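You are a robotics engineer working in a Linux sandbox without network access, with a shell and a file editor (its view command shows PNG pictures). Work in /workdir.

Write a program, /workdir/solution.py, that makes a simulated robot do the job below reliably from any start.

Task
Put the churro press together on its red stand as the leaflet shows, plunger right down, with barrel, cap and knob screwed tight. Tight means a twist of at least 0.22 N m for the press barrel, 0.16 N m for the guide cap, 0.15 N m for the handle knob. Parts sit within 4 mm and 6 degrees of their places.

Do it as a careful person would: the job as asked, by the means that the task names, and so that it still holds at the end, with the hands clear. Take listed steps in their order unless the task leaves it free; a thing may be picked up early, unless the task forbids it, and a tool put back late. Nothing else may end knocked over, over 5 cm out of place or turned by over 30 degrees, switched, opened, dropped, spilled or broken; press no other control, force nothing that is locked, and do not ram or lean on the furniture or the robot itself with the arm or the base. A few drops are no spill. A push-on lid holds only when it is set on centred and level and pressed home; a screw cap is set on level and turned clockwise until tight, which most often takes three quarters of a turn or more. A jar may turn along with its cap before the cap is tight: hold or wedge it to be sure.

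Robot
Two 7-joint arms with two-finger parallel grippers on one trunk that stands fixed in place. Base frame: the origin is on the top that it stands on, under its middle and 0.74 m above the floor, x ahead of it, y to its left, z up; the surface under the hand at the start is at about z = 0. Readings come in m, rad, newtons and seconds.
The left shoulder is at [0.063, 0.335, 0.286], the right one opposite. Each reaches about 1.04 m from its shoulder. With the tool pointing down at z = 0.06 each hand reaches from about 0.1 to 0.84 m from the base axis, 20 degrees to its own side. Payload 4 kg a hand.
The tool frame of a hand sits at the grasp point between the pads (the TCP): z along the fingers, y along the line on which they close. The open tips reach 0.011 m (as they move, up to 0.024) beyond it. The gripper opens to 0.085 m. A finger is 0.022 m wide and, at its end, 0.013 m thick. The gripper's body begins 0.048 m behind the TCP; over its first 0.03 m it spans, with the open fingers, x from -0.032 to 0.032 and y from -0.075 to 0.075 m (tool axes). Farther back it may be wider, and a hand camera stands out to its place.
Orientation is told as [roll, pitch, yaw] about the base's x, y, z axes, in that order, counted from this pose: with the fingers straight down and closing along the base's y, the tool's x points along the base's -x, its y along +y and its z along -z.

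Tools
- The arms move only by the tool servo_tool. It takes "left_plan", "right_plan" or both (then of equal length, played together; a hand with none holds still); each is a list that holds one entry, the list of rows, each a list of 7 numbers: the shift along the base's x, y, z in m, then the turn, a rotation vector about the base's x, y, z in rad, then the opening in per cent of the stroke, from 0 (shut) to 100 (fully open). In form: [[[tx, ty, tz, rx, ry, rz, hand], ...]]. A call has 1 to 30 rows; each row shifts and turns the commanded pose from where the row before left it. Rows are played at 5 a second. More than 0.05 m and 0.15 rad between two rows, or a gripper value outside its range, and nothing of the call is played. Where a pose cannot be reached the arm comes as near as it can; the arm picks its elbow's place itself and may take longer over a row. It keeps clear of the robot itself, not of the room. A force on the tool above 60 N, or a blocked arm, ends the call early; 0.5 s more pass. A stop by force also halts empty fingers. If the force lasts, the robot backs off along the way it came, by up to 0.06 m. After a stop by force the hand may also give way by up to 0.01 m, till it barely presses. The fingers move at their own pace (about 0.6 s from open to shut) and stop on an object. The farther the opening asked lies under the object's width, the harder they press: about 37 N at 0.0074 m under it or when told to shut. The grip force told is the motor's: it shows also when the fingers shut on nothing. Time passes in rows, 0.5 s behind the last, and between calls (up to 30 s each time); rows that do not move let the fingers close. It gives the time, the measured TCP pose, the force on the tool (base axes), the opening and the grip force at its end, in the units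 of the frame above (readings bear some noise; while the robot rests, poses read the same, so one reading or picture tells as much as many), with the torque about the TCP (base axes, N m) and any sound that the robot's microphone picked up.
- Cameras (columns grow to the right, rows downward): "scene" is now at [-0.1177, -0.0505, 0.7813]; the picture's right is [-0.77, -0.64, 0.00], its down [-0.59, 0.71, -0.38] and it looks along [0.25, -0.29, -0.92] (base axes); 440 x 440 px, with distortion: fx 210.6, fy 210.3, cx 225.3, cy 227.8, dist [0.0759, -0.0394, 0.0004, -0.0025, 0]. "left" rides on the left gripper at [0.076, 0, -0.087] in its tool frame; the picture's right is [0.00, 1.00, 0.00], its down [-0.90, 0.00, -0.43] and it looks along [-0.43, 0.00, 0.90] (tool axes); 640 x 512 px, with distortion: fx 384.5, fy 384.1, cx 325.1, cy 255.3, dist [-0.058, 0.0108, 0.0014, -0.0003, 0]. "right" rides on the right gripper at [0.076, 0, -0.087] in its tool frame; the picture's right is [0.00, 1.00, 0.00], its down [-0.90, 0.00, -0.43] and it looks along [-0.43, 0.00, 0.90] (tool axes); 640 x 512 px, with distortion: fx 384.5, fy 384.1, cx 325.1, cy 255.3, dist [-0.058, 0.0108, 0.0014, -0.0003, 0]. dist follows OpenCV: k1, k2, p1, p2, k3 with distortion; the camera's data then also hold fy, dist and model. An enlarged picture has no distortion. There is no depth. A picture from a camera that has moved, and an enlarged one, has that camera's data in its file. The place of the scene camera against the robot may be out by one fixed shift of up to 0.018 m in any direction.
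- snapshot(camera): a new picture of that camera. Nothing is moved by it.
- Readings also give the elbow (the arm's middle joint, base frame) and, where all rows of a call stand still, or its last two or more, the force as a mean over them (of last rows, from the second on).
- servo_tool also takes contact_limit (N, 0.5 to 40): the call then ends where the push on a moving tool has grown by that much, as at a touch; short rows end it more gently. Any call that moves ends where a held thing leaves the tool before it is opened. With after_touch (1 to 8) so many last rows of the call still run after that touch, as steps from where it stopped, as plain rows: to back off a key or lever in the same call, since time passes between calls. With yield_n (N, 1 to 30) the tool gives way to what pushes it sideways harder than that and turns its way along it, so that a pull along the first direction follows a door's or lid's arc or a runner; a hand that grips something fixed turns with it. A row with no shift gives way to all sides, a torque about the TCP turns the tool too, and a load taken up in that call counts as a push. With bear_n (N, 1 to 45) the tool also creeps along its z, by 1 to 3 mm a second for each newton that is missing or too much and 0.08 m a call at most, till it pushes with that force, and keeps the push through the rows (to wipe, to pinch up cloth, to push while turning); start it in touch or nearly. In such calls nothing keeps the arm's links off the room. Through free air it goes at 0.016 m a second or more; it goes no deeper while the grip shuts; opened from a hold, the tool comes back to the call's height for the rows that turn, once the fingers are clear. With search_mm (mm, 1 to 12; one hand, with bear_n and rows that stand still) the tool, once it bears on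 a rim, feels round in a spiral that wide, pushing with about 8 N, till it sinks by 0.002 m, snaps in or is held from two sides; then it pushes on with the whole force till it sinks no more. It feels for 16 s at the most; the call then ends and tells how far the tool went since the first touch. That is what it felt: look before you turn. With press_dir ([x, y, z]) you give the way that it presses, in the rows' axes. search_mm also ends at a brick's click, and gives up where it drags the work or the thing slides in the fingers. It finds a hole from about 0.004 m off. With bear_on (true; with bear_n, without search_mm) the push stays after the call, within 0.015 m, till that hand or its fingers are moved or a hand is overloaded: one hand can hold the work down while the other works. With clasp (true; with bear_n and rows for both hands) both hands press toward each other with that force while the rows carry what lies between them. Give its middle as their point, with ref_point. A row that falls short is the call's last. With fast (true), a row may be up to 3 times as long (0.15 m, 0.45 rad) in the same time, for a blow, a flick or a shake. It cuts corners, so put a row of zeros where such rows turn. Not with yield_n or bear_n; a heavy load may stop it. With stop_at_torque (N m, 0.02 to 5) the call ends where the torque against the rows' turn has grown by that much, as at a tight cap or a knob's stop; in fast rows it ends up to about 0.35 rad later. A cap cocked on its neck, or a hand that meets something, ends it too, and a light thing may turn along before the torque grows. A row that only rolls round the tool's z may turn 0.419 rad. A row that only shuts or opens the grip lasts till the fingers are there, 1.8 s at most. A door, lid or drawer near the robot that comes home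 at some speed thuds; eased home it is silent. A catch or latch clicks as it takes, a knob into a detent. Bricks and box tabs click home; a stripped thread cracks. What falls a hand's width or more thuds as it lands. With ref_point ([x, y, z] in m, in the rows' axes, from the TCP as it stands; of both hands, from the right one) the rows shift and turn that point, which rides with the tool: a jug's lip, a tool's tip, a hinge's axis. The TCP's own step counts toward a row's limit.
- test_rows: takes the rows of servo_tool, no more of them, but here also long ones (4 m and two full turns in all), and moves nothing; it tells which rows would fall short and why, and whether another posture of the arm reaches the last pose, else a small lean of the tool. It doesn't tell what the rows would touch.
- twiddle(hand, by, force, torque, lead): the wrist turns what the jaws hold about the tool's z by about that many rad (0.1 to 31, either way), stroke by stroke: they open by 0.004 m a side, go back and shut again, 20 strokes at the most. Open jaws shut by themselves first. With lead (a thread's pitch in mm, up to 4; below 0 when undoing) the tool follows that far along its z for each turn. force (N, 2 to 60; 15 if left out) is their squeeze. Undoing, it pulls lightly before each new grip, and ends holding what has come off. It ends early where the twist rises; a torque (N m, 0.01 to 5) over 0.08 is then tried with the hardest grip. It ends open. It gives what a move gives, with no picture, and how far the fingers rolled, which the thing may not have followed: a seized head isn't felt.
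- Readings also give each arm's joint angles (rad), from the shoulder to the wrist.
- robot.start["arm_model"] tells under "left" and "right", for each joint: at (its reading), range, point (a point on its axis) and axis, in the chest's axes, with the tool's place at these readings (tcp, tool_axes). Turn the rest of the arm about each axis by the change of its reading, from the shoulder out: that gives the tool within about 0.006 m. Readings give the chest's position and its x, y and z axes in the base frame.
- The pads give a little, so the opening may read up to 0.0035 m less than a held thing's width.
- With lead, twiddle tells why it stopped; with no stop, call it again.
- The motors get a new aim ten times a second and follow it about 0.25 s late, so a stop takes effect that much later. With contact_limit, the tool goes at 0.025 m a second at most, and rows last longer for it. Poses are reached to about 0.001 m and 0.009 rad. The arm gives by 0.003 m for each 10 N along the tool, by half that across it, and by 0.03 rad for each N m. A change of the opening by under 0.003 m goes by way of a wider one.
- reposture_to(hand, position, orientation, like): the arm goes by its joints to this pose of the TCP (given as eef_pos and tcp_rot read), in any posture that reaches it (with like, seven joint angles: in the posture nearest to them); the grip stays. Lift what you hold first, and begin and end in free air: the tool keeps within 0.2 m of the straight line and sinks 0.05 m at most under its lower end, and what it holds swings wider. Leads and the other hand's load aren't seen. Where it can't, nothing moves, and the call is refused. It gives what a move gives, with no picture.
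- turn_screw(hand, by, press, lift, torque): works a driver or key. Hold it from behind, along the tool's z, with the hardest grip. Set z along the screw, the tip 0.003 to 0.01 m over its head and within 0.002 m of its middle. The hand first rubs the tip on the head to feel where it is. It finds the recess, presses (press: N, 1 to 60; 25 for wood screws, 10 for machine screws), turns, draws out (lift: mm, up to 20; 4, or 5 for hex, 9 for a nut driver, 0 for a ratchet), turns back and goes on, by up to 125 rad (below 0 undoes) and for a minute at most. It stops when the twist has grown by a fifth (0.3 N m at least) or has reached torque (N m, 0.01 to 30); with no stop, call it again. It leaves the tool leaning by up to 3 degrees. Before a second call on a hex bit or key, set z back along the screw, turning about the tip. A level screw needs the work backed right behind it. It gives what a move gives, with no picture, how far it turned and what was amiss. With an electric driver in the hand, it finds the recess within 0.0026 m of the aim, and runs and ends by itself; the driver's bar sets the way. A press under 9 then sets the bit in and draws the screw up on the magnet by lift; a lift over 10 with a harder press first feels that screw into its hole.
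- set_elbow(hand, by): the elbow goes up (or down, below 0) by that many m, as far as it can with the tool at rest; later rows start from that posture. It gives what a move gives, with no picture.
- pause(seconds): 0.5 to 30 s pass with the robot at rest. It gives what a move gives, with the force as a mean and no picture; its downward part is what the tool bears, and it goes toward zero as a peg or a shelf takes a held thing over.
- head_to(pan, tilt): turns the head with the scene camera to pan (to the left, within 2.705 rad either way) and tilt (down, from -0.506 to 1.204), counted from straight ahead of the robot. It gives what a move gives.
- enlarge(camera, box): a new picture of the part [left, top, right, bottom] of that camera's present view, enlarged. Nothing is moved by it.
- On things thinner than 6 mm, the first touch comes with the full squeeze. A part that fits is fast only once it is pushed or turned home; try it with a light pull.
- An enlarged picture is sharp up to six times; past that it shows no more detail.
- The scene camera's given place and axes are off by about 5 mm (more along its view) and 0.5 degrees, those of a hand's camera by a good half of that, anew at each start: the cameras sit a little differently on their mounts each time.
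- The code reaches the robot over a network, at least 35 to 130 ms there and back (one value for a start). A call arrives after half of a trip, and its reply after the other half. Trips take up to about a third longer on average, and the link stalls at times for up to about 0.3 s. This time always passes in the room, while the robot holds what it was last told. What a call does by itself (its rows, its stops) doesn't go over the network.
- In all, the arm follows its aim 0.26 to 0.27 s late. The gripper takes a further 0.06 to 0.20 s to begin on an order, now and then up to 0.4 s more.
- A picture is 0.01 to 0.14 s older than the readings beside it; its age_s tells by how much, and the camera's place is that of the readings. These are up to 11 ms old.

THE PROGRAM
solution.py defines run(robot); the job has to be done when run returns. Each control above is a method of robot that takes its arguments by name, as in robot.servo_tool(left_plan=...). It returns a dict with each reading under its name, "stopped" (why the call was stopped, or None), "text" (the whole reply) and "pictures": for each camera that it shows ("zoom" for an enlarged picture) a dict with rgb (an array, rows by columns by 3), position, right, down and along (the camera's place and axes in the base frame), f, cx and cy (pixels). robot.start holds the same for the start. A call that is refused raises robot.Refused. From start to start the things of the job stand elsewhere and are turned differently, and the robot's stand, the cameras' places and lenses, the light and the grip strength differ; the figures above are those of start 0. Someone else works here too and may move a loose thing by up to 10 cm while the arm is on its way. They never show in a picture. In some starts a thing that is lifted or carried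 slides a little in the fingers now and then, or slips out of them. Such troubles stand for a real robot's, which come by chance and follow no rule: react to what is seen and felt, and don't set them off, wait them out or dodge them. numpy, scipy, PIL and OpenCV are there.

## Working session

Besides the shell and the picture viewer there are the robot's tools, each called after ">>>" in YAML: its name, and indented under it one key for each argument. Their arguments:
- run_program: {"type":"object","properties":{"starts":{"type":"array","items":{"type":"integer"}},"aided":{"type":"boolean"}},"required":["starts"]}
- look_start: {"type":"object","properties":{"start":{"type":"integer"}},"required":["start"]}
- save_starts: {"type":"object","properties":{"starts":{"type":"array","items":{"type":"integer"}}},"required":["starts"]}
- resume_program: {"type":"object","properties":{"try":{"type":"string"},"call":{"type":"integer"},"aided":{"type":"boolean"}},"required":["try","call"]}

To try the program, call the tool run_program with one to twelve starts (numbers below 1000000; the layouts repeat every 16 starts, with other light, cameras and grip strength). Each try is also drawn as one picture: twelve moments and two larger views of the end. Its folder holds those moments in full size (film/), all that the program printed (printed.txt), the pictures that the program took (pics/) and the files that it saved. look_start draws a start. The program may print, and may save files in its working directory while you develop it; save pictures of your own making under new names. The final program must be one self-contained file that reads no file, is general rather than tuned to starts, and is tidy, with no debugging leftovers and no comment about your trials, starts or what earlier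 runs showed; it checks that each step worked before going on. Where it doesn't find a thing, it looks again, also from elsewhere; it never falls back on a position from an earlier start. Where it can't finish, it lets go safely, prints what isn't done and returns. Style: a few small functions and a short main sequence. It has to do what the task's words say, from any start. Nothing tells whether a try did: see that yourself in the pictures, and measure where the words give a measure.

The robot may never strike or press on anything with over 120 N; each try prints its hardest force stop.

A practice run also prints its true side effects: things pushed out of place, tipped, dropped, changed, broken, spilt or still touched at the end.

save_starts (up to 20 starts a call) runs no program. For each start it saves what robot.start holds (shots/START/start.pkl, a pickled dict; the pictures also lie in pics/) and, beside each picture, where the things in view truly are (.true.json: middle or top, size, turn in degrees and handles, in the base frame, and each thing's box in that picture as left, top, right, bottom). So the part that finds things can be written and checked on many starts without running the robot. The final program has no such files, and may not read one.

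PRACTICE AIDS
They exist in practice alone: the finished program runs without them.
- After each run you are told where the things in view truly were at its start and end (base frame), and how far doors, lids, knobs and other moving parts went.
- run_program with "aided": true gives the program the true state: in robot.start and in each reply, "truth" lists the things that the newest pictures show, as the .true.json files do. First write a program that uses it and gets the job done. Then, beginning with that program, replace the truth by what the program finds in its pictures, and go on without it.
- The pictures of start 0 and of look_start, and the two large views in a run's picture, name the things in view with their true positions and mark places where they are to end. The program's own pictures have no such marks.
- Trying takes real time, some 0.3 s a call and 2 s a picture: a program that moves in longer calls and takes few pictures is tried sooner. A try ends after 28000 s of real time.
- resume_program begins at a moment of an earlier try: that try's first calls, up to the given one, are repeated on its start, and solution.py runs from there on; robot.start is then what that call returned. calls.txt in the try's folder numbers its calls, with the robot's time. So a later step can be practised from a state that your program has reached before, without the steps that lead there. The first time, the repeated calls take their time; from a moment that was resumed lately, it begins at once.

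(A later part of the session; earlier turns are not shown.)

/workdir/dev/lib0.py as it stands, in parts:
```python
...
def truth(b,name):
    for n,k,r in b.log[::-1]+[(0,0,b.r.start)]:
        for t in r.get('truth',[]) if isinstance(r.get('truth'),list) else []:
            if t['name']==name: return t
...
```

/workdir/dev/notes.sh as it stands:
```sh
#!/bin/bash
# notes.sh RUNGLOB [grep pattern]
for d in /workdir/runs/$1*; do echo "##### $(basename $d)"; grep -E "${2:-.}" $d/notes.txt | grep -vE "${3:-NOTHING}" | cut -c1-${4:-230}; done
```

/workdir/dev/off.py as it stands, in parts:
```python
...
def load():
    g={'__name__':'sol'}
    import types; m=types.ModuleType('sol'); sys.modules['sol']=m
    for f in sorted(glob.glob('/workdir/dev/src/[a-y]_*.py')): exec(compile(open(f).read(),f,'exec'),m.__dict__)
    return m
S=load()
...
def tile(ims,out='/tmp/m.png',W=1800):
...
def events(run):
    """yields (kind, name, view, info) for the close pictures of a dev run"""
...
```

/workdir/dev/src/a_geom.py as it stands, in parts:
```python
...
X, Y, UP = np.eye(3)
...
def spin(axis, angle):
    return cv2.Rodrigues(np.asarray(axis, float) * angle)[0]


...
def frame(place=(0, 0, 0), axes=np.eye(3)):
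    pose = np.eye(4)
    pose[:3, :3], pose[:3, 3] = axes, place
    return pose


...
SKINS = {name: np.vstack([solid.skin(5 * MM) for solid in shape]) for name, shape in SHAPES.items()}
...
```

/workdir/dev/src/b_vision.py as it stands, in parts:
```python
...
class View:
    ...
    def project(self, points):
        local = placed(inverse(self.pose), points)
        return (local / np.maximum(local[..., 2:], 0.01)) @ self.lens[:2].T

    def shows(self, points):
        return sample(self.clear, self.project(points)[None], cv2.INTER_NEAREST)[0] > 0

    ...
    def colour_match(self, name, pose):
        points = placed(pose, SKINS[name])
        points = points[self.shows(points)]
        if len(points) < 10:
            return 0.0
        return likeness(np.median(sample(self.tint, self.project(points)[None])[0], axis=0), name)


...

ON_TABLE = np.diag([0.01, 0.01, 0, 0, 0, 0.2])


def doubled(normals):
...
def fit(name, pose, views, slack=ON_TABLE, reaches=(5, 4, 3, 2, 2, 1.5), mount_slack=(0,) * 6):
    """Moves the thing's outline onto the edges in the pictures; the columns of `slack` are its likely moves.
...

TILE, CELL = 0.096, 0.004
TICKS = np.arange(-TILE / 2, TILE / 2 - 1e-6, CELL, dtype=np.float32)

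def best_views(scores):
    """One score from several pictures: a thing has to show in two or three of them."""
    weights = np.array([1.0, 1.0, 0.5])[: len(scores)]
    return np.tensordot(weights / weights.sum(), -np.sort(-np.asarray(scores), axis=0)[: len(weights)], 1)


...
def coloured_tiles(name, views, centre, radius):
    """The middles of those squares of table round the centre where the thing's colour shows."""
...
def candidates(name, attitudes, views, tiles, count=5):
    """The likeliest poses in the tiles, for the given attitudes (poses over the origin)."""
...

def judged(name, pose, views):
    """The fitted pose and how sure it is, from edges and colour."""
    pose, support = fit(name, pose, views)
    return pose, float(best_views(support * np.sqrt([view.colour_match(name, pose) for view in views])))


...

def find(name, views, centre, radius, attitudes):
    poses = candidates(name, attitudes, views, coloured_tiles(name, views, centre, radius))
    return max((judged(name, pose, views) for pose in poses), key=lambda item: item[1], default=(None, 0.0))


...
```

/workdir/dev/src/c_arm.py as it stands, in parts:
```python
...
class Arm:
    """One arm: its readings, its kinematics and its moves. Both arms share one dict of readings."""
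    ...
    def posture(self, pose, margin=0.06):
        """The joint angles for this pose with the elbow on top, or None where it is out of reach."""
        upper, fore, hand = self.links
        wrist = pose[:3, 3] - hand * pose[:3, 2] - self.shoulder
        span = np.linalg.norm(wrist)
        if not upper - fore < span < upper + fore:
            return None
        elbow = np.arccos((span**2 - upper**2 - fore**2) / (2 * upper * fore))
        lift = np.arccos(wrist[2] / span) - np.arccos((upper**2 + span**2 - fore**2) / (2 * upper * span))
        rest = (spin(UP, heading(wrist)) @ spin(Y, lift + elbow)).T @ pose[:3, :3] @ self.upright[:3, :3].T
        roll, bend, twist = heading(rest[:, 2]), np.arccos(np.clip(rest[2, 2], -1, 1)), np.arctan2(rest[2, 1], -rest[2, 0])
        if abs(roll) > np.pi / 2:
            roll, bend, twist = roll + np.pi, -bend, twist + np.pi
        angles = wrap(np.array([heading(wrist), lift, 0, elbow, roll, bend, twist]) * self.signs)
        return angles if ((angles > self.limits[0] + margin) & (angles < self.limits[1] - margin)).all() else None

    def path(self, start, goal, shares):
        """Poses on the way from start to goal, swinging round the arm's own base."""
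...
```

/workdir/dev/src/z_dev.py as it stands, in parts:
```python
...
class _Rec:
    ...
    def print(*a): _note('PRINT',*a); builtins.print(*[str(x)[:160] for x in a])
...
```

```bash
cd /workdir; ls runs/021_start48/*.png pics start0 start0/pics shots | head -60; dev/notes.sh 021_start52 . "twiddle.*2\.[0-9]+ .*None" 200 | tail -50
```

```text
runs/021_start48/film.png

pics:

shots:
0
1
10
11
12
13
14
15
2
3
4
5
6
7
8
9

start0:
pics

start0/pics:
000_left.json
000_left.png
000_right.json
000_right.png
000_scene.json
000_scene.png
 170    0.0 == grasp cap [ 234.5 -375.7    0. ] ax [0. 0.] yaw 0 lean 16 turn 0 room 51 51
 174    0.0 close cap 0.44 [0.45] moved [1.2 0.4] [ 235.7 -375.3    0. ] ax [0. 0.] yaw 0 {'centre': [0.234, -0.375, 0.015], 'yaw': 93.0, 'tilt': 0, 'foot_top_z': [0.0, 0.029]}
 176  336.5    . servo_tool {'contact_limit': 4}  [ 236.2 -376.    38.1] F [0.3, 0.9, 0.1] w 0.0564  []
 182    0.0 hold cap moved [-1.  -0.9  2.5] [0.1 2.3 0. ] sup [[0.55], [0.57]] w 0.037 [ 235.2 -374.5   -2.1] ax [-2.2  0.5] yaw 0 {'centre': [0.235, -0.375, 0.015], 'yaw': 93.0, 'tilt': 0, 'foot_top_
 188    0.0 hold cap moved [-0.4  0.1 -0. ] [-0.2 -0.   0.1] sup [[0.56], [0.56]] w 0.037 [ 158.  -548.8  297.1] ax [ 0.1 -0.4] yaw -51 {'centre': [0.158, -0.55, 0.314], 'yaw': 41.0, 'tilt': 3, 'foot_
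 194  362.2    . servo_tool {'contact_limit': 4}  [ 158.5 -554.9  272. ] F [0.4, 0.3, -0.8] w 0.037  []
 195  367.0    . servo_tool {'contact_limit': 4}  [ 159.7 -553.5  241.5] F [1.5, 2.4, 2.1] w 0.037  []
 195  367.0 lower cap True [ 158.6 -548.8  200.4] ax [-0.2 -0.1] yaw -51 off [0.4 0.3]
 199    0.0 placed cap [ 158.1 -548.8  199. ] ax [ 0.1 -0.6] yaw -51 [0.61] {'centre': [0.158, -0.55, 0.217], 'yaw': 40.0, 'tilt': 0, 'foot_top_z': [0.202, 0.231]}
 240  481.1    . twiddle {} 0.017 [ 157.6 -550.2  233.4] F [-0.4, -0.3, 0.1] w 0.0552 the twist at the wrist rose to the torque asked for []
 242  484.0 screwed cap 15.622999999999998
 244    0.0 placed cap [ 158.  -549.2  193.9] ax [-2.2  0.7] yaw -0 [0.54] {'centre': [0.158, -0.55, 0.212], 'yaw': -137.0, 'tilt': 0, 'foot_top_z': [0.197, 0.226]}
 249    0.0 == grasp handle [ 288.4 -548.     0. ] ax [0. 0.] yaw 89 lean 0 turn -47 room 18 41
 253    0.0 close handle 0.23 [0.24] moved [-0.7 -0.5] [ 287.7 -548.6    0. ] ax [0. 0.] yaw 89 {'centre': [0.285, -0.548, 0.01], 'yaw': -91.0, 'tilt': 0, 'foot_top_z': [0.0, 0.019]}
 253    0.0 PRINT handle: the handle is no longer where it was seen
 258    0.0 == grasp handle [ 288.4 -546.7    0. ] ax [0. 0.] yaw 89 lean 0 turn -48 room 18 41
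 262    0.0 close handle 0.3 [0.32] moved [-0.9 -1. ] [ 287.4 -547.6    0. ] ax [0. 0.] yaw 89 {'centre': [0.285, -0.548, 0.01], 'yaw': -91.0, 'tilt': 0, 'foot_top_z': [0.0, 0.019]}
 264  516.9    . servo_tool {'contact_limit': 4}  [ 286.3 -547.7   25.6] F [-0.2, -0.1, -0.3] w 0.0408  []
 272    0.0 hold handle moved [ 0.8 -0.7  2.3] [0.4 0.2 0.2] sup [[0.48], [0.53]] w 0.0222 [ 288.8 -548.5   -2.3] ax [-0.4  0.2] yaw 88 {'centre': [0.288, -0.549, 0.01], 'yaw': -92.0, 'tilt': 0, 'foot
 278    0.0 hold handle moved [ 0.9 -0.2 -1.1] [-0.  -0.5  0.1] sup [[0.6], [0.59]] w 0.0222 [ 158.6 -549.3  297. ] ax [0.6 0.1] yaw 159 {'centre': [0.158, -0.55, 0.308], 'yaw': -20.0, 'tilt': 1, 'foo
 284  541.8    . servo_tool {'contact_limit': 4}  [ 155.6 -549.5  287.9] F [-0.4, 0.0, 0.7] w 0.0222  ['stopped in row 14 (right hand): TOUCH']
 284  541.8 lower handle False [ 158.  -549.2  259.1] ax [-0.3 -0.4] yaw 160 off [-0.2 -0.1]
 285  548.4    . servo_tool {'bear_n': 4}  [ 157.8 -548.1  281.7] F [1.2, -2.6, 0.6] w 0.0222  []
 287  551.4    . servo_tool {'contact_limit': 4}  [ 158.1 -547.9  271.4] F [2.4, -3.8, 1.7] w 0.0222  []
 287  551.4 lower handle True [ 158.4 -550.2  242.6] ax [-0.5  0.1] yaw 68 off [ 0.1 -1.1]
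 290  559.0    . servo_tool {'contact_limit': 4}  [ 156.1 -548.1  271.6] F [1.1, -2.5, 1.2] w 0.0222  []
 290  559.0 lower handle True [ 158.4 -548.6  242.8] ax [-0.3  0.1] yaw 145 off [0.2 0.5]
 294    0.0 placed handle [ 159.  -549.8  242.6] ax [ 0.2 -0.1] yaw 145 [0.66] {'centre': [0.159, -0.55, 0.254], 'yaw': -35.0, 'tilt': 0, 'foot_top_z': [0.244, 0.263]}
 299    0.0 == grasp knob [ 108.3 -406.2    0. ] ax [0. 0.] yaw 0 lean 40 turn 30 room 10 36
 301  571.8    . servo_tool {}  [ 176.2 -509.1  480. ] F [-0.2, -0.2, -0.5] w 0.0478  ['right hand out of reach, approached as far as the arm can: row 5 (row 5: joint 6 at its end (1 is at the shoulde
 302  572.6    . servo_tool {}  [ 175.7 -508.   479.4] F [0.0, -0.5, 0.5] w 0.0478  ['right hand out of reach, approached as far as the arm can: row 1 (row 1: joint 6 at its end (1 is at the shoulder)
 303  573.4    . servo_tool {}  [ 175.9 -507.9  479.1] F [-1.3, -0.5, 0.4] w 0.0478  ['right hand out of reach, approached as far as the arm can: row 1 (row 1: joint 6 at its end (1 is at the shoulder
 303  573.4 PRINT knob: the right hand does not reach [ 0.114 -0.409  0.48 ]
 308    0.0 == grasp knob [ 108.3 -406.4    0. ] ax [0. 0.] yaw 0 lean 40 turn 30 room 10 36
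 310  582.8    . servo_tool {}  [ 176.2 -512.3  481.2] F [-0.2, -0.3, 0.3] w 0.0475  ['right hand out of reach, approached as far as the arm can: row 5 (row 5: joint 6 at its end (1 is at the shoulder
 311  583.6    . servo_tool {}  [ 175.7 -511.6  480. ] F [-1.4, 0.0, 0.1] w 0.0475  ['right hand out of reach, approached as far as the arm can: row 1 (row 1: joint 6 at its end (1 is at the shoulder)
 312  584.4    . servo_tool {}  [ 175.8 -511.6  480. ] F [-0.4, 0.6, 0.9] w 0.0475  ['right hand out of reach, approached as far as the arm can: row 1 (row 1: joint 6 at its end (1 is at the shoulder)
 312  584.4 PRINT knob: the right hand does not reach [ 0.114 -0.41   0.48 ]
 317    0.0 == grasp knob [ 108.3 -406.6    0. ] ax [0. 0.] yaw 0 lean 40 turn 30 room 10 36
 319  594.0    . servo_tool {}  [ 163.5 -485.7  459.1] F [0.6, 0.0, -0.1] w 0.0473  ['right hand out of reach, approached as far as the arm can: row 6 (row 6: joint 6 at its end (1 is at the shoulder)
 320  594.8    . servo_tool {}  [ 162.8 -485.   459.1] F [-0.7, 0.0, 0.8] w 0.0473  ['right hand out of reach, approached as far as the arm can: row 1 (row 1: joint 6 at its end (1 is at the shoulder)
 321  595.8    . servo_tool {}  [ 162.4 -484.3  458.1] F [0.2, -0.6, 0.6] w 0.0473  ['right hand out of reach, approached as far as the arm can: row 1 (row 1: joint 6 at its end (1 is at the shoulder)
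 321  595.8 PRINT knob: the right hand does not reach [ 0.114 -0.41   0.46 ]
 326    0.0 == grasp knob [ 108.2 -406.4    0. ] ax [0. 0.] yaw 0 lean 40 turn 30 room 10 36
 328  605.3    . servo_tool {}  [ 175.2 -510.1  479. ] F [-0.2, -0.6, 0.3] w 0.0472  ['right hand out of reach, approached as far as the arm can: row 5 (row 5: joint 6 at its end (1 is at the shoulder
 329  606.1    . servo_tool {}  [ 174.9 -509.4  479.2] F [-0.6, -0.5, 0.1] w 0.0472  ['right hand out of reach, approached as far as the arm can: row 1 (row 1: joint 6 at its end (1 is at the shoulder
 330  606.9    . servo_tool {}  [ 174.2 -508.7  478. ] F [-0.5, -0.6, -0.4] w 0.0472  ['right hand out of reach, approached as far as the arm can: row 1 (row 1: joint 6 at its end (1 is at the shoulde
 330  606.9 PRINT knob: the right hand does not reach [ 0.114 -0.41   0.48 ]
 330  606.9 PRINT not done: the right hand does not reach [ 0.114 -0.41   0.48 ]
 330  606.9 end cpu 45
```

View /workdir/runs/021_start48/film.png

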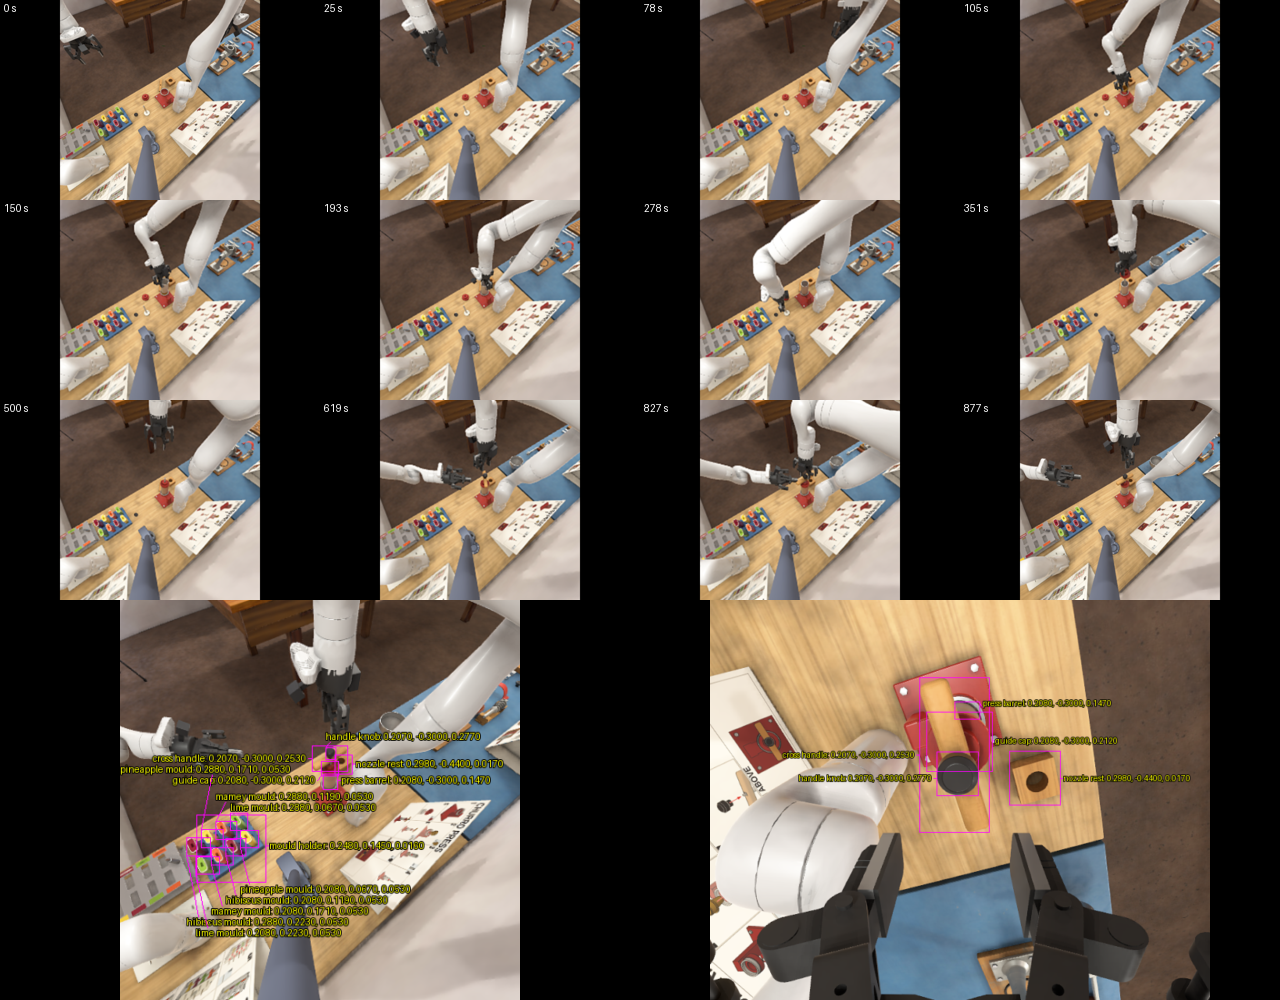

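```bash
cd /workdir; cat > /tmp/b1.py <<'E'
import sys; sys.path.insert(0,'/workdir/dev')
from off import *
ims=[]
for run in ['021_start48','021_start52']:
    ev,stand=events(run)
    for kind,name,v,info in ev:
        t=v.truth.get('barrel')
        if t and t['foot_top_z'][0]<0.01:
            c=np.array(t['centre']); d=np.linalg.norm(v.eye-c); u=v.project(c)
            if 60<u[0]<580 and 60<u[1]<450 and v.shows(c[None])[0]:
                s=int(384*0.17/d); im=cv2.getRectSubPix(v.rgb,(s,s),(float(u[0]),float(u[1]))); ims.append(cv2.resize(im,(360,360),interpolation=cv2.INTER_CUBIC))
print(len(ims)); tile(ims[:15])
E
python3 /tmp/b1.py; grep -l -i "slip\|left the tool\|leaves" runs/*/printed.txt runs/*/calls.txt 2>/dev/null; ls runs/00[5-9]*/pics runs/01[0-7]*/pics | head -150 | tr '\n' ' '
```

```text
20
runs/017_start12/printed.txt
runs/005_start13/pics: 000_left.json 000_left.png 000_right.json 000_right.png 000_scene.json 000_scene.png 004_right.json 004_right.png 005_zoom.json 005_zoom.png 006_zoom.json 006_zoom.png 007_zoom.json 007_zoom.png 008_zoom.json 008_zoom.png  runs/006_start13/pics: 000_left.json 000_left.png 000_right.json 000_right.png 000_scene.json 000_scene.png 003_right.json 003_right.png 005_zoom.json 005_zoom.png 006_zoom.json 006_zoom.png 007_zoom.json 007_zoom.png 008_zoom.json 008_zoom.png 011_right.json 011_right.png 012_zoom.json 012_zoom.png 013_zoom.json 013_zoom.png 014_zoom.json 014_zoom.png 015_zoom.json 015_zoom.png 017_right.json 017_right.png 018_zoom.json 018_zoom.png 019_zoom.json 019_zoom.png 020_zoom.json 020_zoom.png 021_zoom.json 021_zoom.png 022_zoom.json 022_zoom.png 023_zoom.json 023_zoom.png 024_zoom.json 024_zoom.png 027_right.json 027_right.png 028_zoom.json 028_zoom.png 029_zoom.json 029_zoom.png 031_right.json 031_right.png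 032_zoom.json 032_zoom.png 033_zoom.json 033_zoom.png  runs/007_start5/pics: 000_left.json 000_left.png 000_right.json 000_right.png 000_scene.json 000_scene.png 004_right.json 004_right.png 005_zoom.json 005_zoom.png 009_right.json 009_right.png 010_zoom.json 010_zoom.png 014_right.json 014_right.png 015_zoom.json 015_zoom.png 017_right.json 017_right.png 018_zoom.json 018_zoom.png 022_right.json 022_right.png 023_zoom.json 023_zoom.png 027_right.json 027_right.png 028_zoom.json 028_zoom.png 033_right.json 033_right.png 037_right.json 037_right.png 038_zoom.json 038_zoom.png 040_right.json 040_right.png 041_zoom.json 041_zoom.png  runs/008_start5/pics: 048_right.json 048_right.png 050_right.json 050_right.png 052_right.json 052_right.png  runs/009_start5/pics: 043_zoom.json 043_zoom.png 051_right.json 051_right.png 053_right.json 053_right.png 055_right.json 055_right.png  runs/010_start12/pics: 000_left.json 000_left.png 000_right.json 000_right.png 000_scene.json 000_scene.png 042_right.json 042_right.png 045_right.json 045_right.png 048_right.json 048_right.png  runs/011_start12/pics: 049_right.json 
```

View /tmp/m.png

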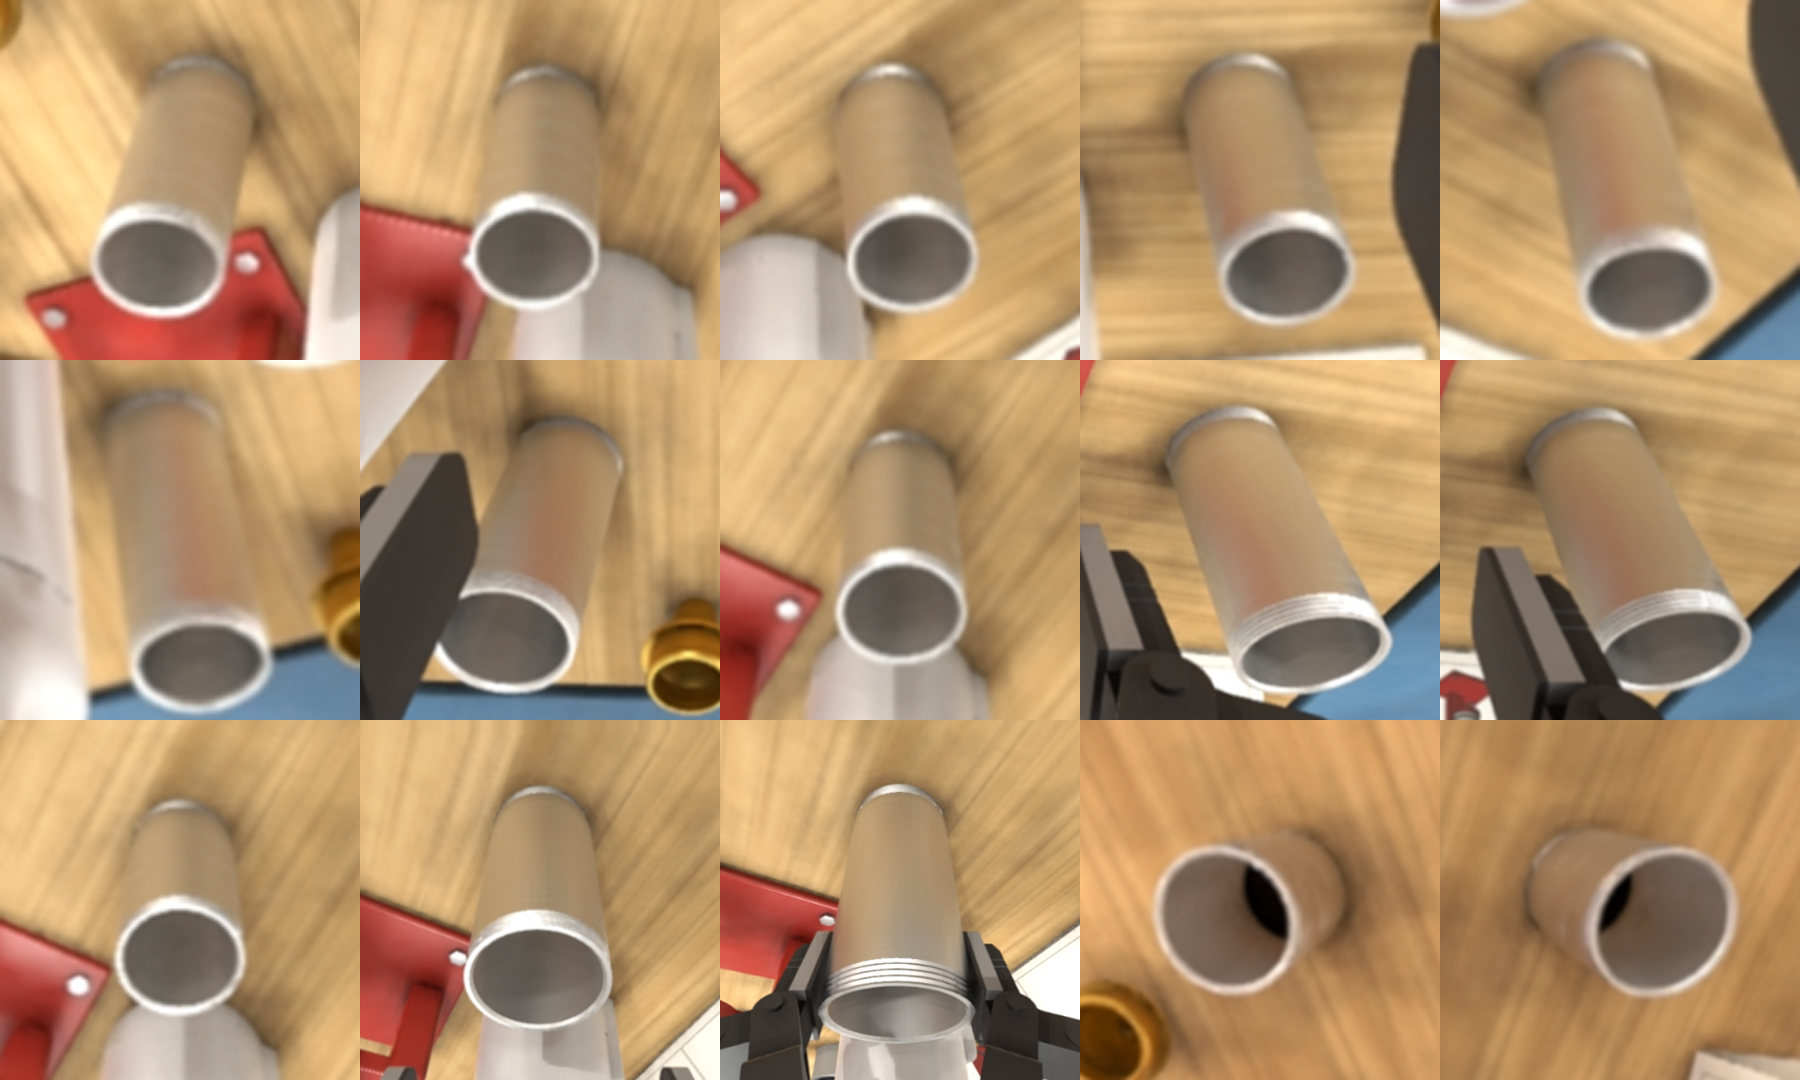

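```bash
cd /workdir; cat runs/017_start12/printed.txt | tail -30 | cut -c1-300; ls runs/017_start12/pics runs/017_start12/film; cat > /tmp/b2.py <<'E'
import sys; sys.path.insert(0,'/workdir/dev')
from off import *
fs=sorted(glob.glob('/workdir/runs/005_start13/pics/*zoom.png')+glob.glob('/workdir/runs/006_start13/pics/*zoom.png'))
ims=[cv2.resize(cv2.imread(f)[...,::-1],(300,240)) for f in fs]
for im,f in zip(ims,fs): cv2.putText(im,f[14:17]+f[-13:-9],(5,20),0,0.6,(255,0,255),2)
tile(ims)
E
python3 /tmp/b2.py
```

```text
[ 0.1581 -0.5499  0.2453] 0.0552
   | stops so far: 3, the hardest at 78 N | fingers rolled: -12.566 | strokes: 5 | stopped: it has come off its thread and is still held
[ 0.1563 -0.5518  0.2526] 0.0367
STOP stopped in row 7 (right hand): the force on the tool changed by as much as was asked; the commanded pose now lies on the row's line, as far along as the tool got
guide cap off [1.  4.4] yaw 90 -> at [0.8 3.9] above in 20.3 F [0.7, 0.3, -2.7] t 731.2
STOP stopped in row 3 (right hand): it sank and bears again, or is held from two sides; the commanded pose is now the measured one
      search -> at [-0.4 -0.2] above in 9.5 F [-0.1, -0.4, -2.1] t 736.9
   | right joints allow a turn about the tool's z of: [6.283, 0.0] | the right tool went since the first touch: [-0.0012, -0.0042, -0.0109] | stops so far: 3, the hardest at 78 N | stopped in row 3 (right hand): it sank and bears again, or is held from two sides; the commanded pose is now the measur
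       [('guide cap', [0.158, -0.55, 0.222], 73.0, 0)]
STOP stopped in row 6 (right hand): the force on the tool changed by as much as was asked; the commanded pose now lies on the row's line, as far along as the tool got
guide cap off [1.8 4.8] yaw 90 -> at [2.1 5.8] above in 11.7 F [0.0, -0.2, -1.0] t 742.7
      search -> at [0.6 0.1] above in 8.8 F [2.6, 13.4, 3.2] t 759.9
   | right joints allow a turn about the tool's z of: [6.283, 0.0] | the right tool went since the first touch: [-0.0011, -0.0062, -0.003] | stops so far: 3, the hardest at 78 N
       [('guide cap', [0.158, -0.55, 0.222], 74.0, 0)]
STOP stopped in row 6 (right hand): the force on the tool changed by as much as was asked; the commanded pose now lies on the row's line, as far along as the tool got
guide cap off [1.6 5.7] yaw 90 -> at [2.4 4.2] above in 13.0 F [0.6, -1.0, 0.5] t 765.7
      search -> at [1.6 1.1] above in 9.8 F [5.7, -4.0, 4.1] t 782.9
   | right hand out of reach, approached as far as the arm can: row 3 (row 3: joint 6, 7 at its end (1 is at the shoulder); short by 0.0 m and 0.0 rad) | right joints allow a turn about the tool's z of: [6.283, 0.0] | the right tool went since the first touch: [-0.0005, -0.0032, -0.0031] | stops so 
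       [('guide cap', [0.158, -0.55, 0.222], 75.0, 0)]
STOP stopped in row 5 (right hand): the force on the tool changed by as much as was asked; the commanded pose now lies on the row's line, as far along as the tool got
guide cap off [2.5 6.1] yaw 90 -> at [4.1 5.4] above in 12.2 F [0.3, -0.1, -0.7] t 788.5
STOP stopped in row 3 (right hand): it sank and bears again, or is held from two sides; the commanded pose is now the measured one
      search -> at [2.7 1.6] above in 9.3 F [-1.0, 1.5, 0.9] t 795.2
   | right hand out of reach, approached as far as the arm can: row 3 (row 3: joint 6, 7 at its end (1 is at the shoulder); short by 0.0 m and 0.0 rad) | right joints allow a turn about the tool's z of: [6.283, 0.0] | the right tool went since the first touch: [-0.0014, -0.0037, -0.0026] | stops so 
       [('guide cap', [0.158, -0.55, 0.222], 76.0, 0)]
STOP stopped in row 5 (right hand): the force on the tool changed by as much as was asked; the commanded pose now lies on the row's line, as far along as the tool got
guide cap off [3.9 6.7] yaw 90 -> at [3.9 5.4] above in 11.5 F [0.1, -0.4, -0.7] t 800.9
      search -> at [3.8 2.4] above in 8.7 F [-0.5, 0.0, 8.3] t 818.3
   | right hand out of reach, approached as far as the arm can: row 3 (row 3: joint 6, 7 at its end (1 is at the shoulder); short by 0.0 m and 0.0 rad) | right joints allow a turn about the tool's z of: [6.283, 0.0] | the right tool went since the first touch: [-0.0001, -0.0011, -0.0013] | stops so 
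       [('guide cap', [0.158, -0.55, 0.222], 77.0, 0)]
runs/017_start12/film:
00_366s.png
01_386s.png
02_411s.png
03_438s.png
04_468s.png
05_493s.png
06_591s.png
07_656s.png
08_725s.png
09_763s.png
10_818s.png
11_819s.png

runs/017_start12/pics:
226_zoom.json
226_zoom.png
229_left.json
229_left.png
231_left.json
231_left.png
233_left.json
233_left.png
236_left.json
236_left.png
242_left.json
242_left.png
249_left.json
249_left.png
258_left.json
258_left.png
267_left.json
267_left.png
288_left.json
288_left.png
296_left.json
296_left.png
305_left.json
305_left.png
313_left.json
313_left.png
321_left.json
321_left.png
329_left.json
329_left.png
336_left.json
336_left.png
361_left.json
361_left.png
369_left.json
369_left.png
378_left.json
378_left.png
386_left.json
386_left.png
395_left.json
395_left.png
```

View /tmp/m.png

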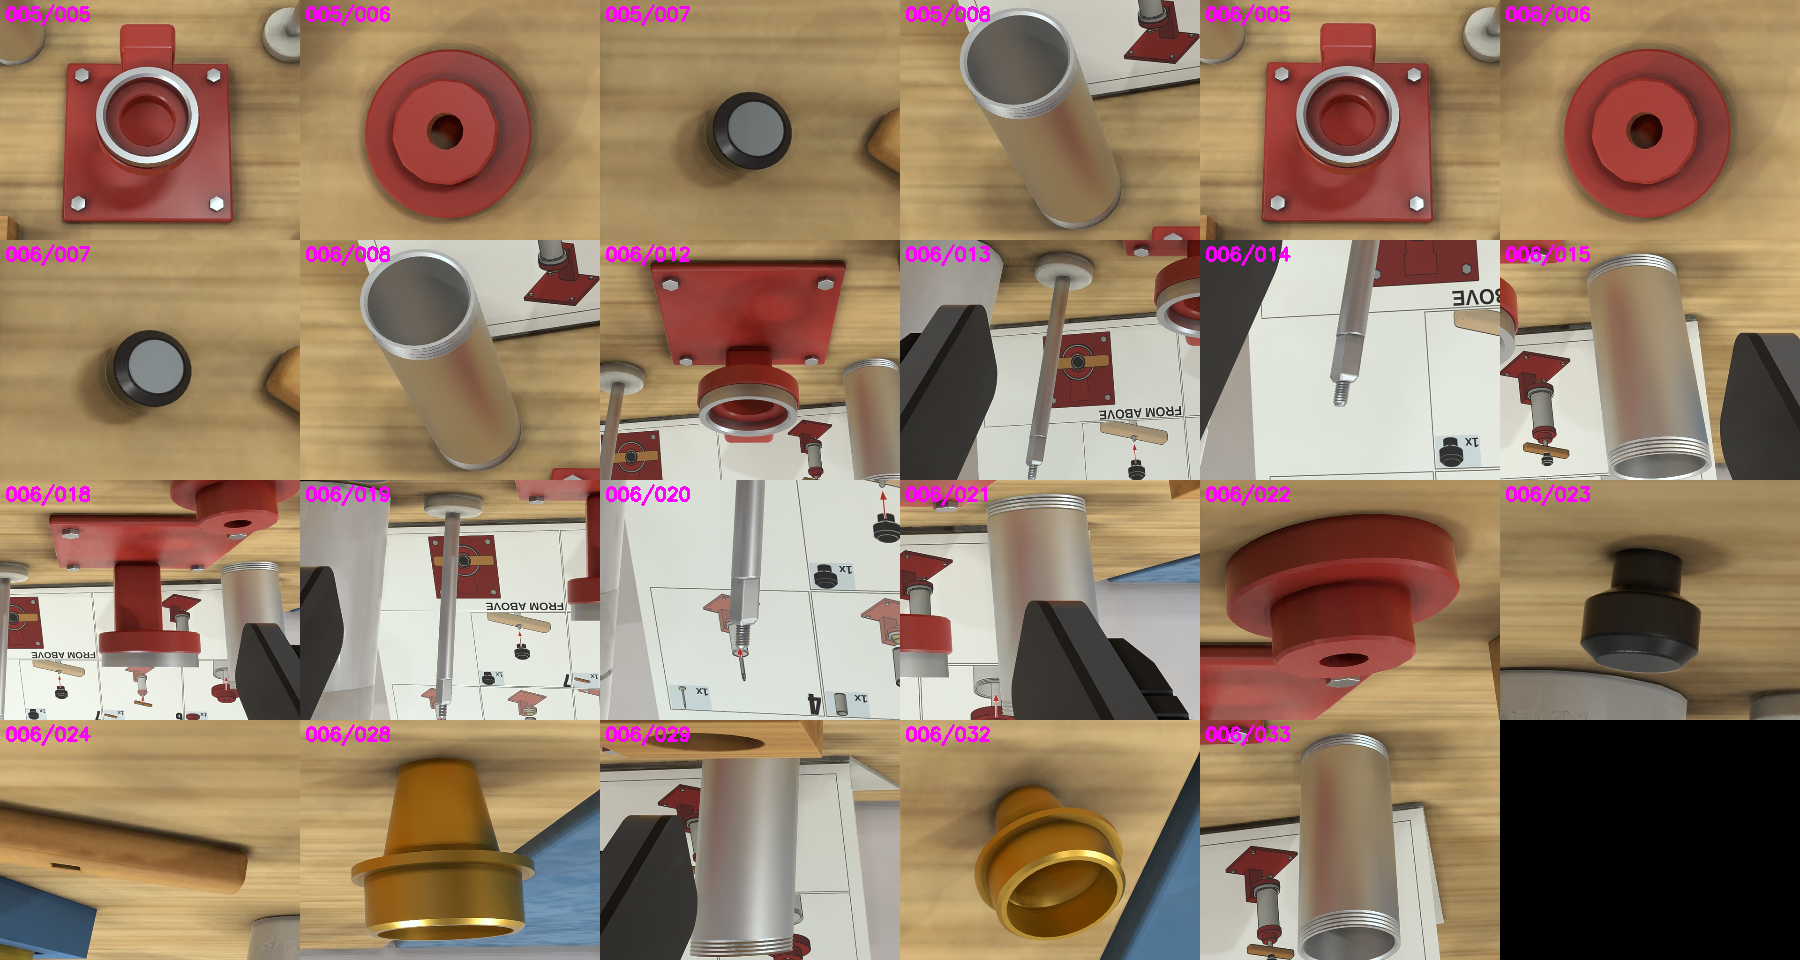

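```bash
cd /workdir; cp -r dev/src /tmp/src_v1; python3 - <<'E'
import re
p='dev/src/b_vision.py'; s=open(p).read()
s=s.replace('''ON_TABLE = np.diag([0.01, 0.01, 0, 0, 0, 0.2])
''','''ON_TABLE = np.diag([0.01, 0.01, 0, 0, 0, 0.2])
ANYHOW = np.diag([0.01, 0.01, 0.01, 0.15, 0.15, 0.2])
''')
s=s.replace('''def judged(name, pose, views):
    """The fitted pose and how sure it is, from edges and colour."""
    pose, support = fit(name, pose, views)
    return pose, float(best_views(support * np.sqrt([view.colour_match(name, pose) for view in views])))
''','''def judged(name, pose, views, slack=ON_TABLE):
    """The fitted pose and how sure it is, from edges and colour."""
    fits = [fit(name, pose, views, slack, (*first, 5, 4, 3, 2, 2, 1.5)) for first in ((), (12, 8, 8, 6))]
    pose, support = max(fits, key=lambda item: best_views(item[1]))
    return pose, float(best_views(support * np.sqrt([view.colour_match(name, pose) for view in views])))
''')
s=s.replace('''def find(name, views, centre, radius, attitudes):
    poses = candidates(name, attitudes, views, coloured_tiles(name, views, centre, radius))
    return max((judged(name, pose, views) for pose in poses), key=lambda item: item[1], default=(None, 0.0))
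''','''def fallen(name):
    """The other attitudes in which a part comes to rest, each with its middle over the origin."""
    attitudes = []
    for tipped in RESTING_TILTS[name]:
        for turn in range(0, 1 if tipped == 180 else 180 if name in ("barrel", "handle") else 360, 12):
            axes = spin(UP, np.radians(turn)) @ spin(X, np.radians(tipped))
            skin = SKINS[name] @ axes.T
            attitudes.append(frame(-np.append(skin.mean(0)[:2], skin[:, 2].min()), axes))
    return attitudes


def best_of(name, poses, views, slack=ON_TABLE):
    return max((judged(name, pose, views, slack) for pose in poses), key=lambda item: item[1], default=(None, 0.0))


def find(name, views, centre, radius, attitudes, slack=ON_TABLE):
    return best_of(name, candidates(name, attitudes, views, coloured_tiles(name, views, centre, radius)), views, slack)
''')
s=s.replace('''TILE, CELL = 0.096, 0.004
''','''RESTING_TILTS = {
    "nozzle": (63, 104, 180),
    "barrel": (90,),
    "plunger": (97,),
    "cap": (90, 127, 180),
    "handle": (90,),
    "knob": (67, 90, 180),
}
TILE, CELL = 0.096, 0.004
''')
open(p,'w').write(s)

p='dev/src/c_arm.py'; s=open(p).read()
s=s.replace("if abs(roll) > np.pi / 2:","if abs(roll) > 2.1:")
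open(p,'w').write(s)
E
python3 - <<'E'
import pickle,numpy as np
st=pickle.load(open('/workdir/shots/0/start.pkl','rb')); print(st['arm_model']['right']['range'])
import sys; sys.path.insert(0,'/workdir/dev')
from off import *
a=S.Arm(None,'right',dict(st)); print(a.links,a.shoulder,a.signs)
for k in range(16):
    st=pickle.load(open(f'/workdir/shots/{k}/start.pkl','rb')); print(k,np.round(st['left_eef_pos'],2),np.round(st['left_joint angles'],1),np.round(st['right_eef_pos'],2),np.round(st['right_joint angles'],1))
E
cat /tmp/t9.py
```

```text
[[-3.05433, 3.05433], [-2.19911, 2.19911], [-3.05433, 3.05433], [0.03491, 2.53073], [-3.05433, 3.05433], [-2.04204, 2.04204], [-3.05433, 3.05433]]
[0.42075081 0.31438219 0.3095    ] [ 0.0599 -0.3298  0.2858] [ 1.  1. -1.  1. -1.  1. -1.]
0 [ 0.54 -0.01  0.32] [ 0.6  0.7 -0.2  0.7  0.1  1.7  2.5] [ 0.17 -0.66  0.34] [-1.   0.1  0.3  1.7 -0.   1.4 -1.8]
1 [ 0.37 -0.07  0.39] [ 0.9  0.5  0.1  1.  -0.   1.7  2.3] [ 0.41 -0.47  0.36] [ 0.4  0.2  1.   1.5 -0.2  1.5 -2.6]
2 [ 0.46 -0.04  0.39] [ 0.8  0.6  0.1  0.8 -0.   1.8  2.4] [ 0.47 -0.52  0.31] [-0.   0.4  0.7  1.4 -0.2  1.4 -2.5]
3 [ 0.45 -0.09  0.28] [ 0.9  0.7  0.1  1.  -0.1  1.5  2.4] [ 0.06 -0.68  0.38] [-1.5  0.1  0.1  1.5 -0.   1.5 -1.6]
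4 [ 0.46 -0.04  0.39] [ 0.8  0.6  0.   0.8 -0.   1.8  2.4] [ 0.06 -0.8   0.28] [-1.4  0.4  0.3  1.4 -0.1  1.3 -1.5]
5 [ 0.54 -0.07  0.29] [ 0.6  0.8 -0.2  0.6  0.1  1.7  2.4] [ 0.06 -0.68  0.38] [-1.5  0.1  0.   1.6 -0.   1.5 -1.6]
6 [ 0.46 -0.03  0.39] [ 0.8  0.6  0.   0.8 -0.   1.8  2.4] [ 0.4  -0.57  0.34] [-0.3  0.3  0.5  1.5 -0.1  1.4 -2.4]
7 [ 0.54 -0.02  0.32] [ 0.6  0.8 -0.2  0.7  0.1  1.7  2.5] [ 0.42 -0.64  0.29] [-0.6  0.4  0.2  1.4 -0.1  1.3 -2.4]
8 [ 0.45 -0.09  0.31] [ 0.7  0.7 -0.2  0.9  0.1  1.6  2.3] [ 0.38 -0.55  0.34] [-0.2  0.2  0.5  1.6 -0.1  1.4 -2.4]
9 [ 0.45 -0.09  0.29] [ 0.9  0.7  0.1  1.  -0.1  1.5  2.4] [ 0.06 -0.68  0.32] [-1.5  0.1  0.1  1.7 -0.   1.3 -1.6]
10 [ 0.45 -0.08  0.34] [ 0.8  0.7 -0.   0.8  0.   1.7  2.3] [ 0.45 -0.49  0.28] [ 0.2  0.4  0.8  1.6 -0.3  1.3 -2.5]
11 [ 0.54 -0.05  0.29] [ 0.7  0.8  0.1  0.7 -0.   1.6  2.5] [ 0.41 -0.63  0.29] [-0.6  0.4  0.2  1.4 -0.1  1.3 -2.4]
12 [ 0.46 -0.05  0.39] [ 0.8  0.6  0.   0.7 -0.   1.8  2.4] [ 0.35 -0.55  0.36] [-0.3  0.1  0.4  1.6 -0.   1.5 -2.4]
13 [ 0.45 -0.07  0.39] [ 0.8  0.7  0.1  0.7 -0.   1.8  2.4] [ 0.06 -0.68  0.35] [-1.5  0.1  0.1  1.6 -0.   1.4 -1.6]
14 [ 0.46 -0.05  0.39] [ 0.8  0.6  0.1  0.7 -0.   1.8  2.4] [ 0.46 -0.52  0.35] [ 0.1  0.4  0.8  1.4 -0.3  1.5 -2.4]
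15 [ 0.37 -0.07  0.34] [ 0.7  0.5 -0.4  1.1  0.2  1.6  2.1] [ 0.46 -0.48  0.33] [ 0.3  0.4  0.9  1.5 -0.3  1.5 -2.5]
import sys; sys.path.insert(0,'/workdir/dev')
from off import *
class R: pass
R.start=pickle.load(open(sorted(glob.glob('/workdir/shots/*/start.pkl'))[0],'rb'))
b=S.Bench(R); print(b.hand.side,b.hand.shoulder,b.hand.links,b.hand.signs,b.hand.posture(b.hand.pose),R.start['right_joint angles'])
seen=set()
for run in RUNS:
    n=int(run[9:])%16
    if n in seen: continue
    seen.add(n)
    V,T,st=calibrated(run); b.press={'stand':st}; b.loose={k:tpose(T[k]) for k in S.LOOSE}
    b.clutter=S.clutter(V,[(S.SHAPES[k],p) for k,p in b.things()],st[:3,3]); line=f'{n:2d}'; t=time.time()
    for p in (S.NOZZLE,S.BARREL,S.PLUNGER,S.CAP,S.HANDLE,S.KNOB):
        try:
            r=S.choose_grasp(b,p); f=b.loose[p.name][:3,3]
            line+=f" | {p.name[:3]} r{np.linalg.norm((f-b.hand.shoulder)[:2])*1e3:3.0f} l{np.degrees(np.arccos(min(1,-r[2,2]))):2.0f} t{np.degrees(S.wrap(S.heading(r[:3,0])-b.hand.bearing(f))):3.0f} c{1e3*S.clearance(r,p.width+S.PLAY,b.points(p.name)):2.0f},{min(99,1e3*S.clearance(r,p.width+S.PLAY,b.clutter)):2.0f}"
        except S.Failed as e: line+=f' | {e}'
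        del b.loose[p.name]; b.press[p.name]=S.frame(b.on_axis(p.home))
    print(line,round(time.time()-t,1))
```

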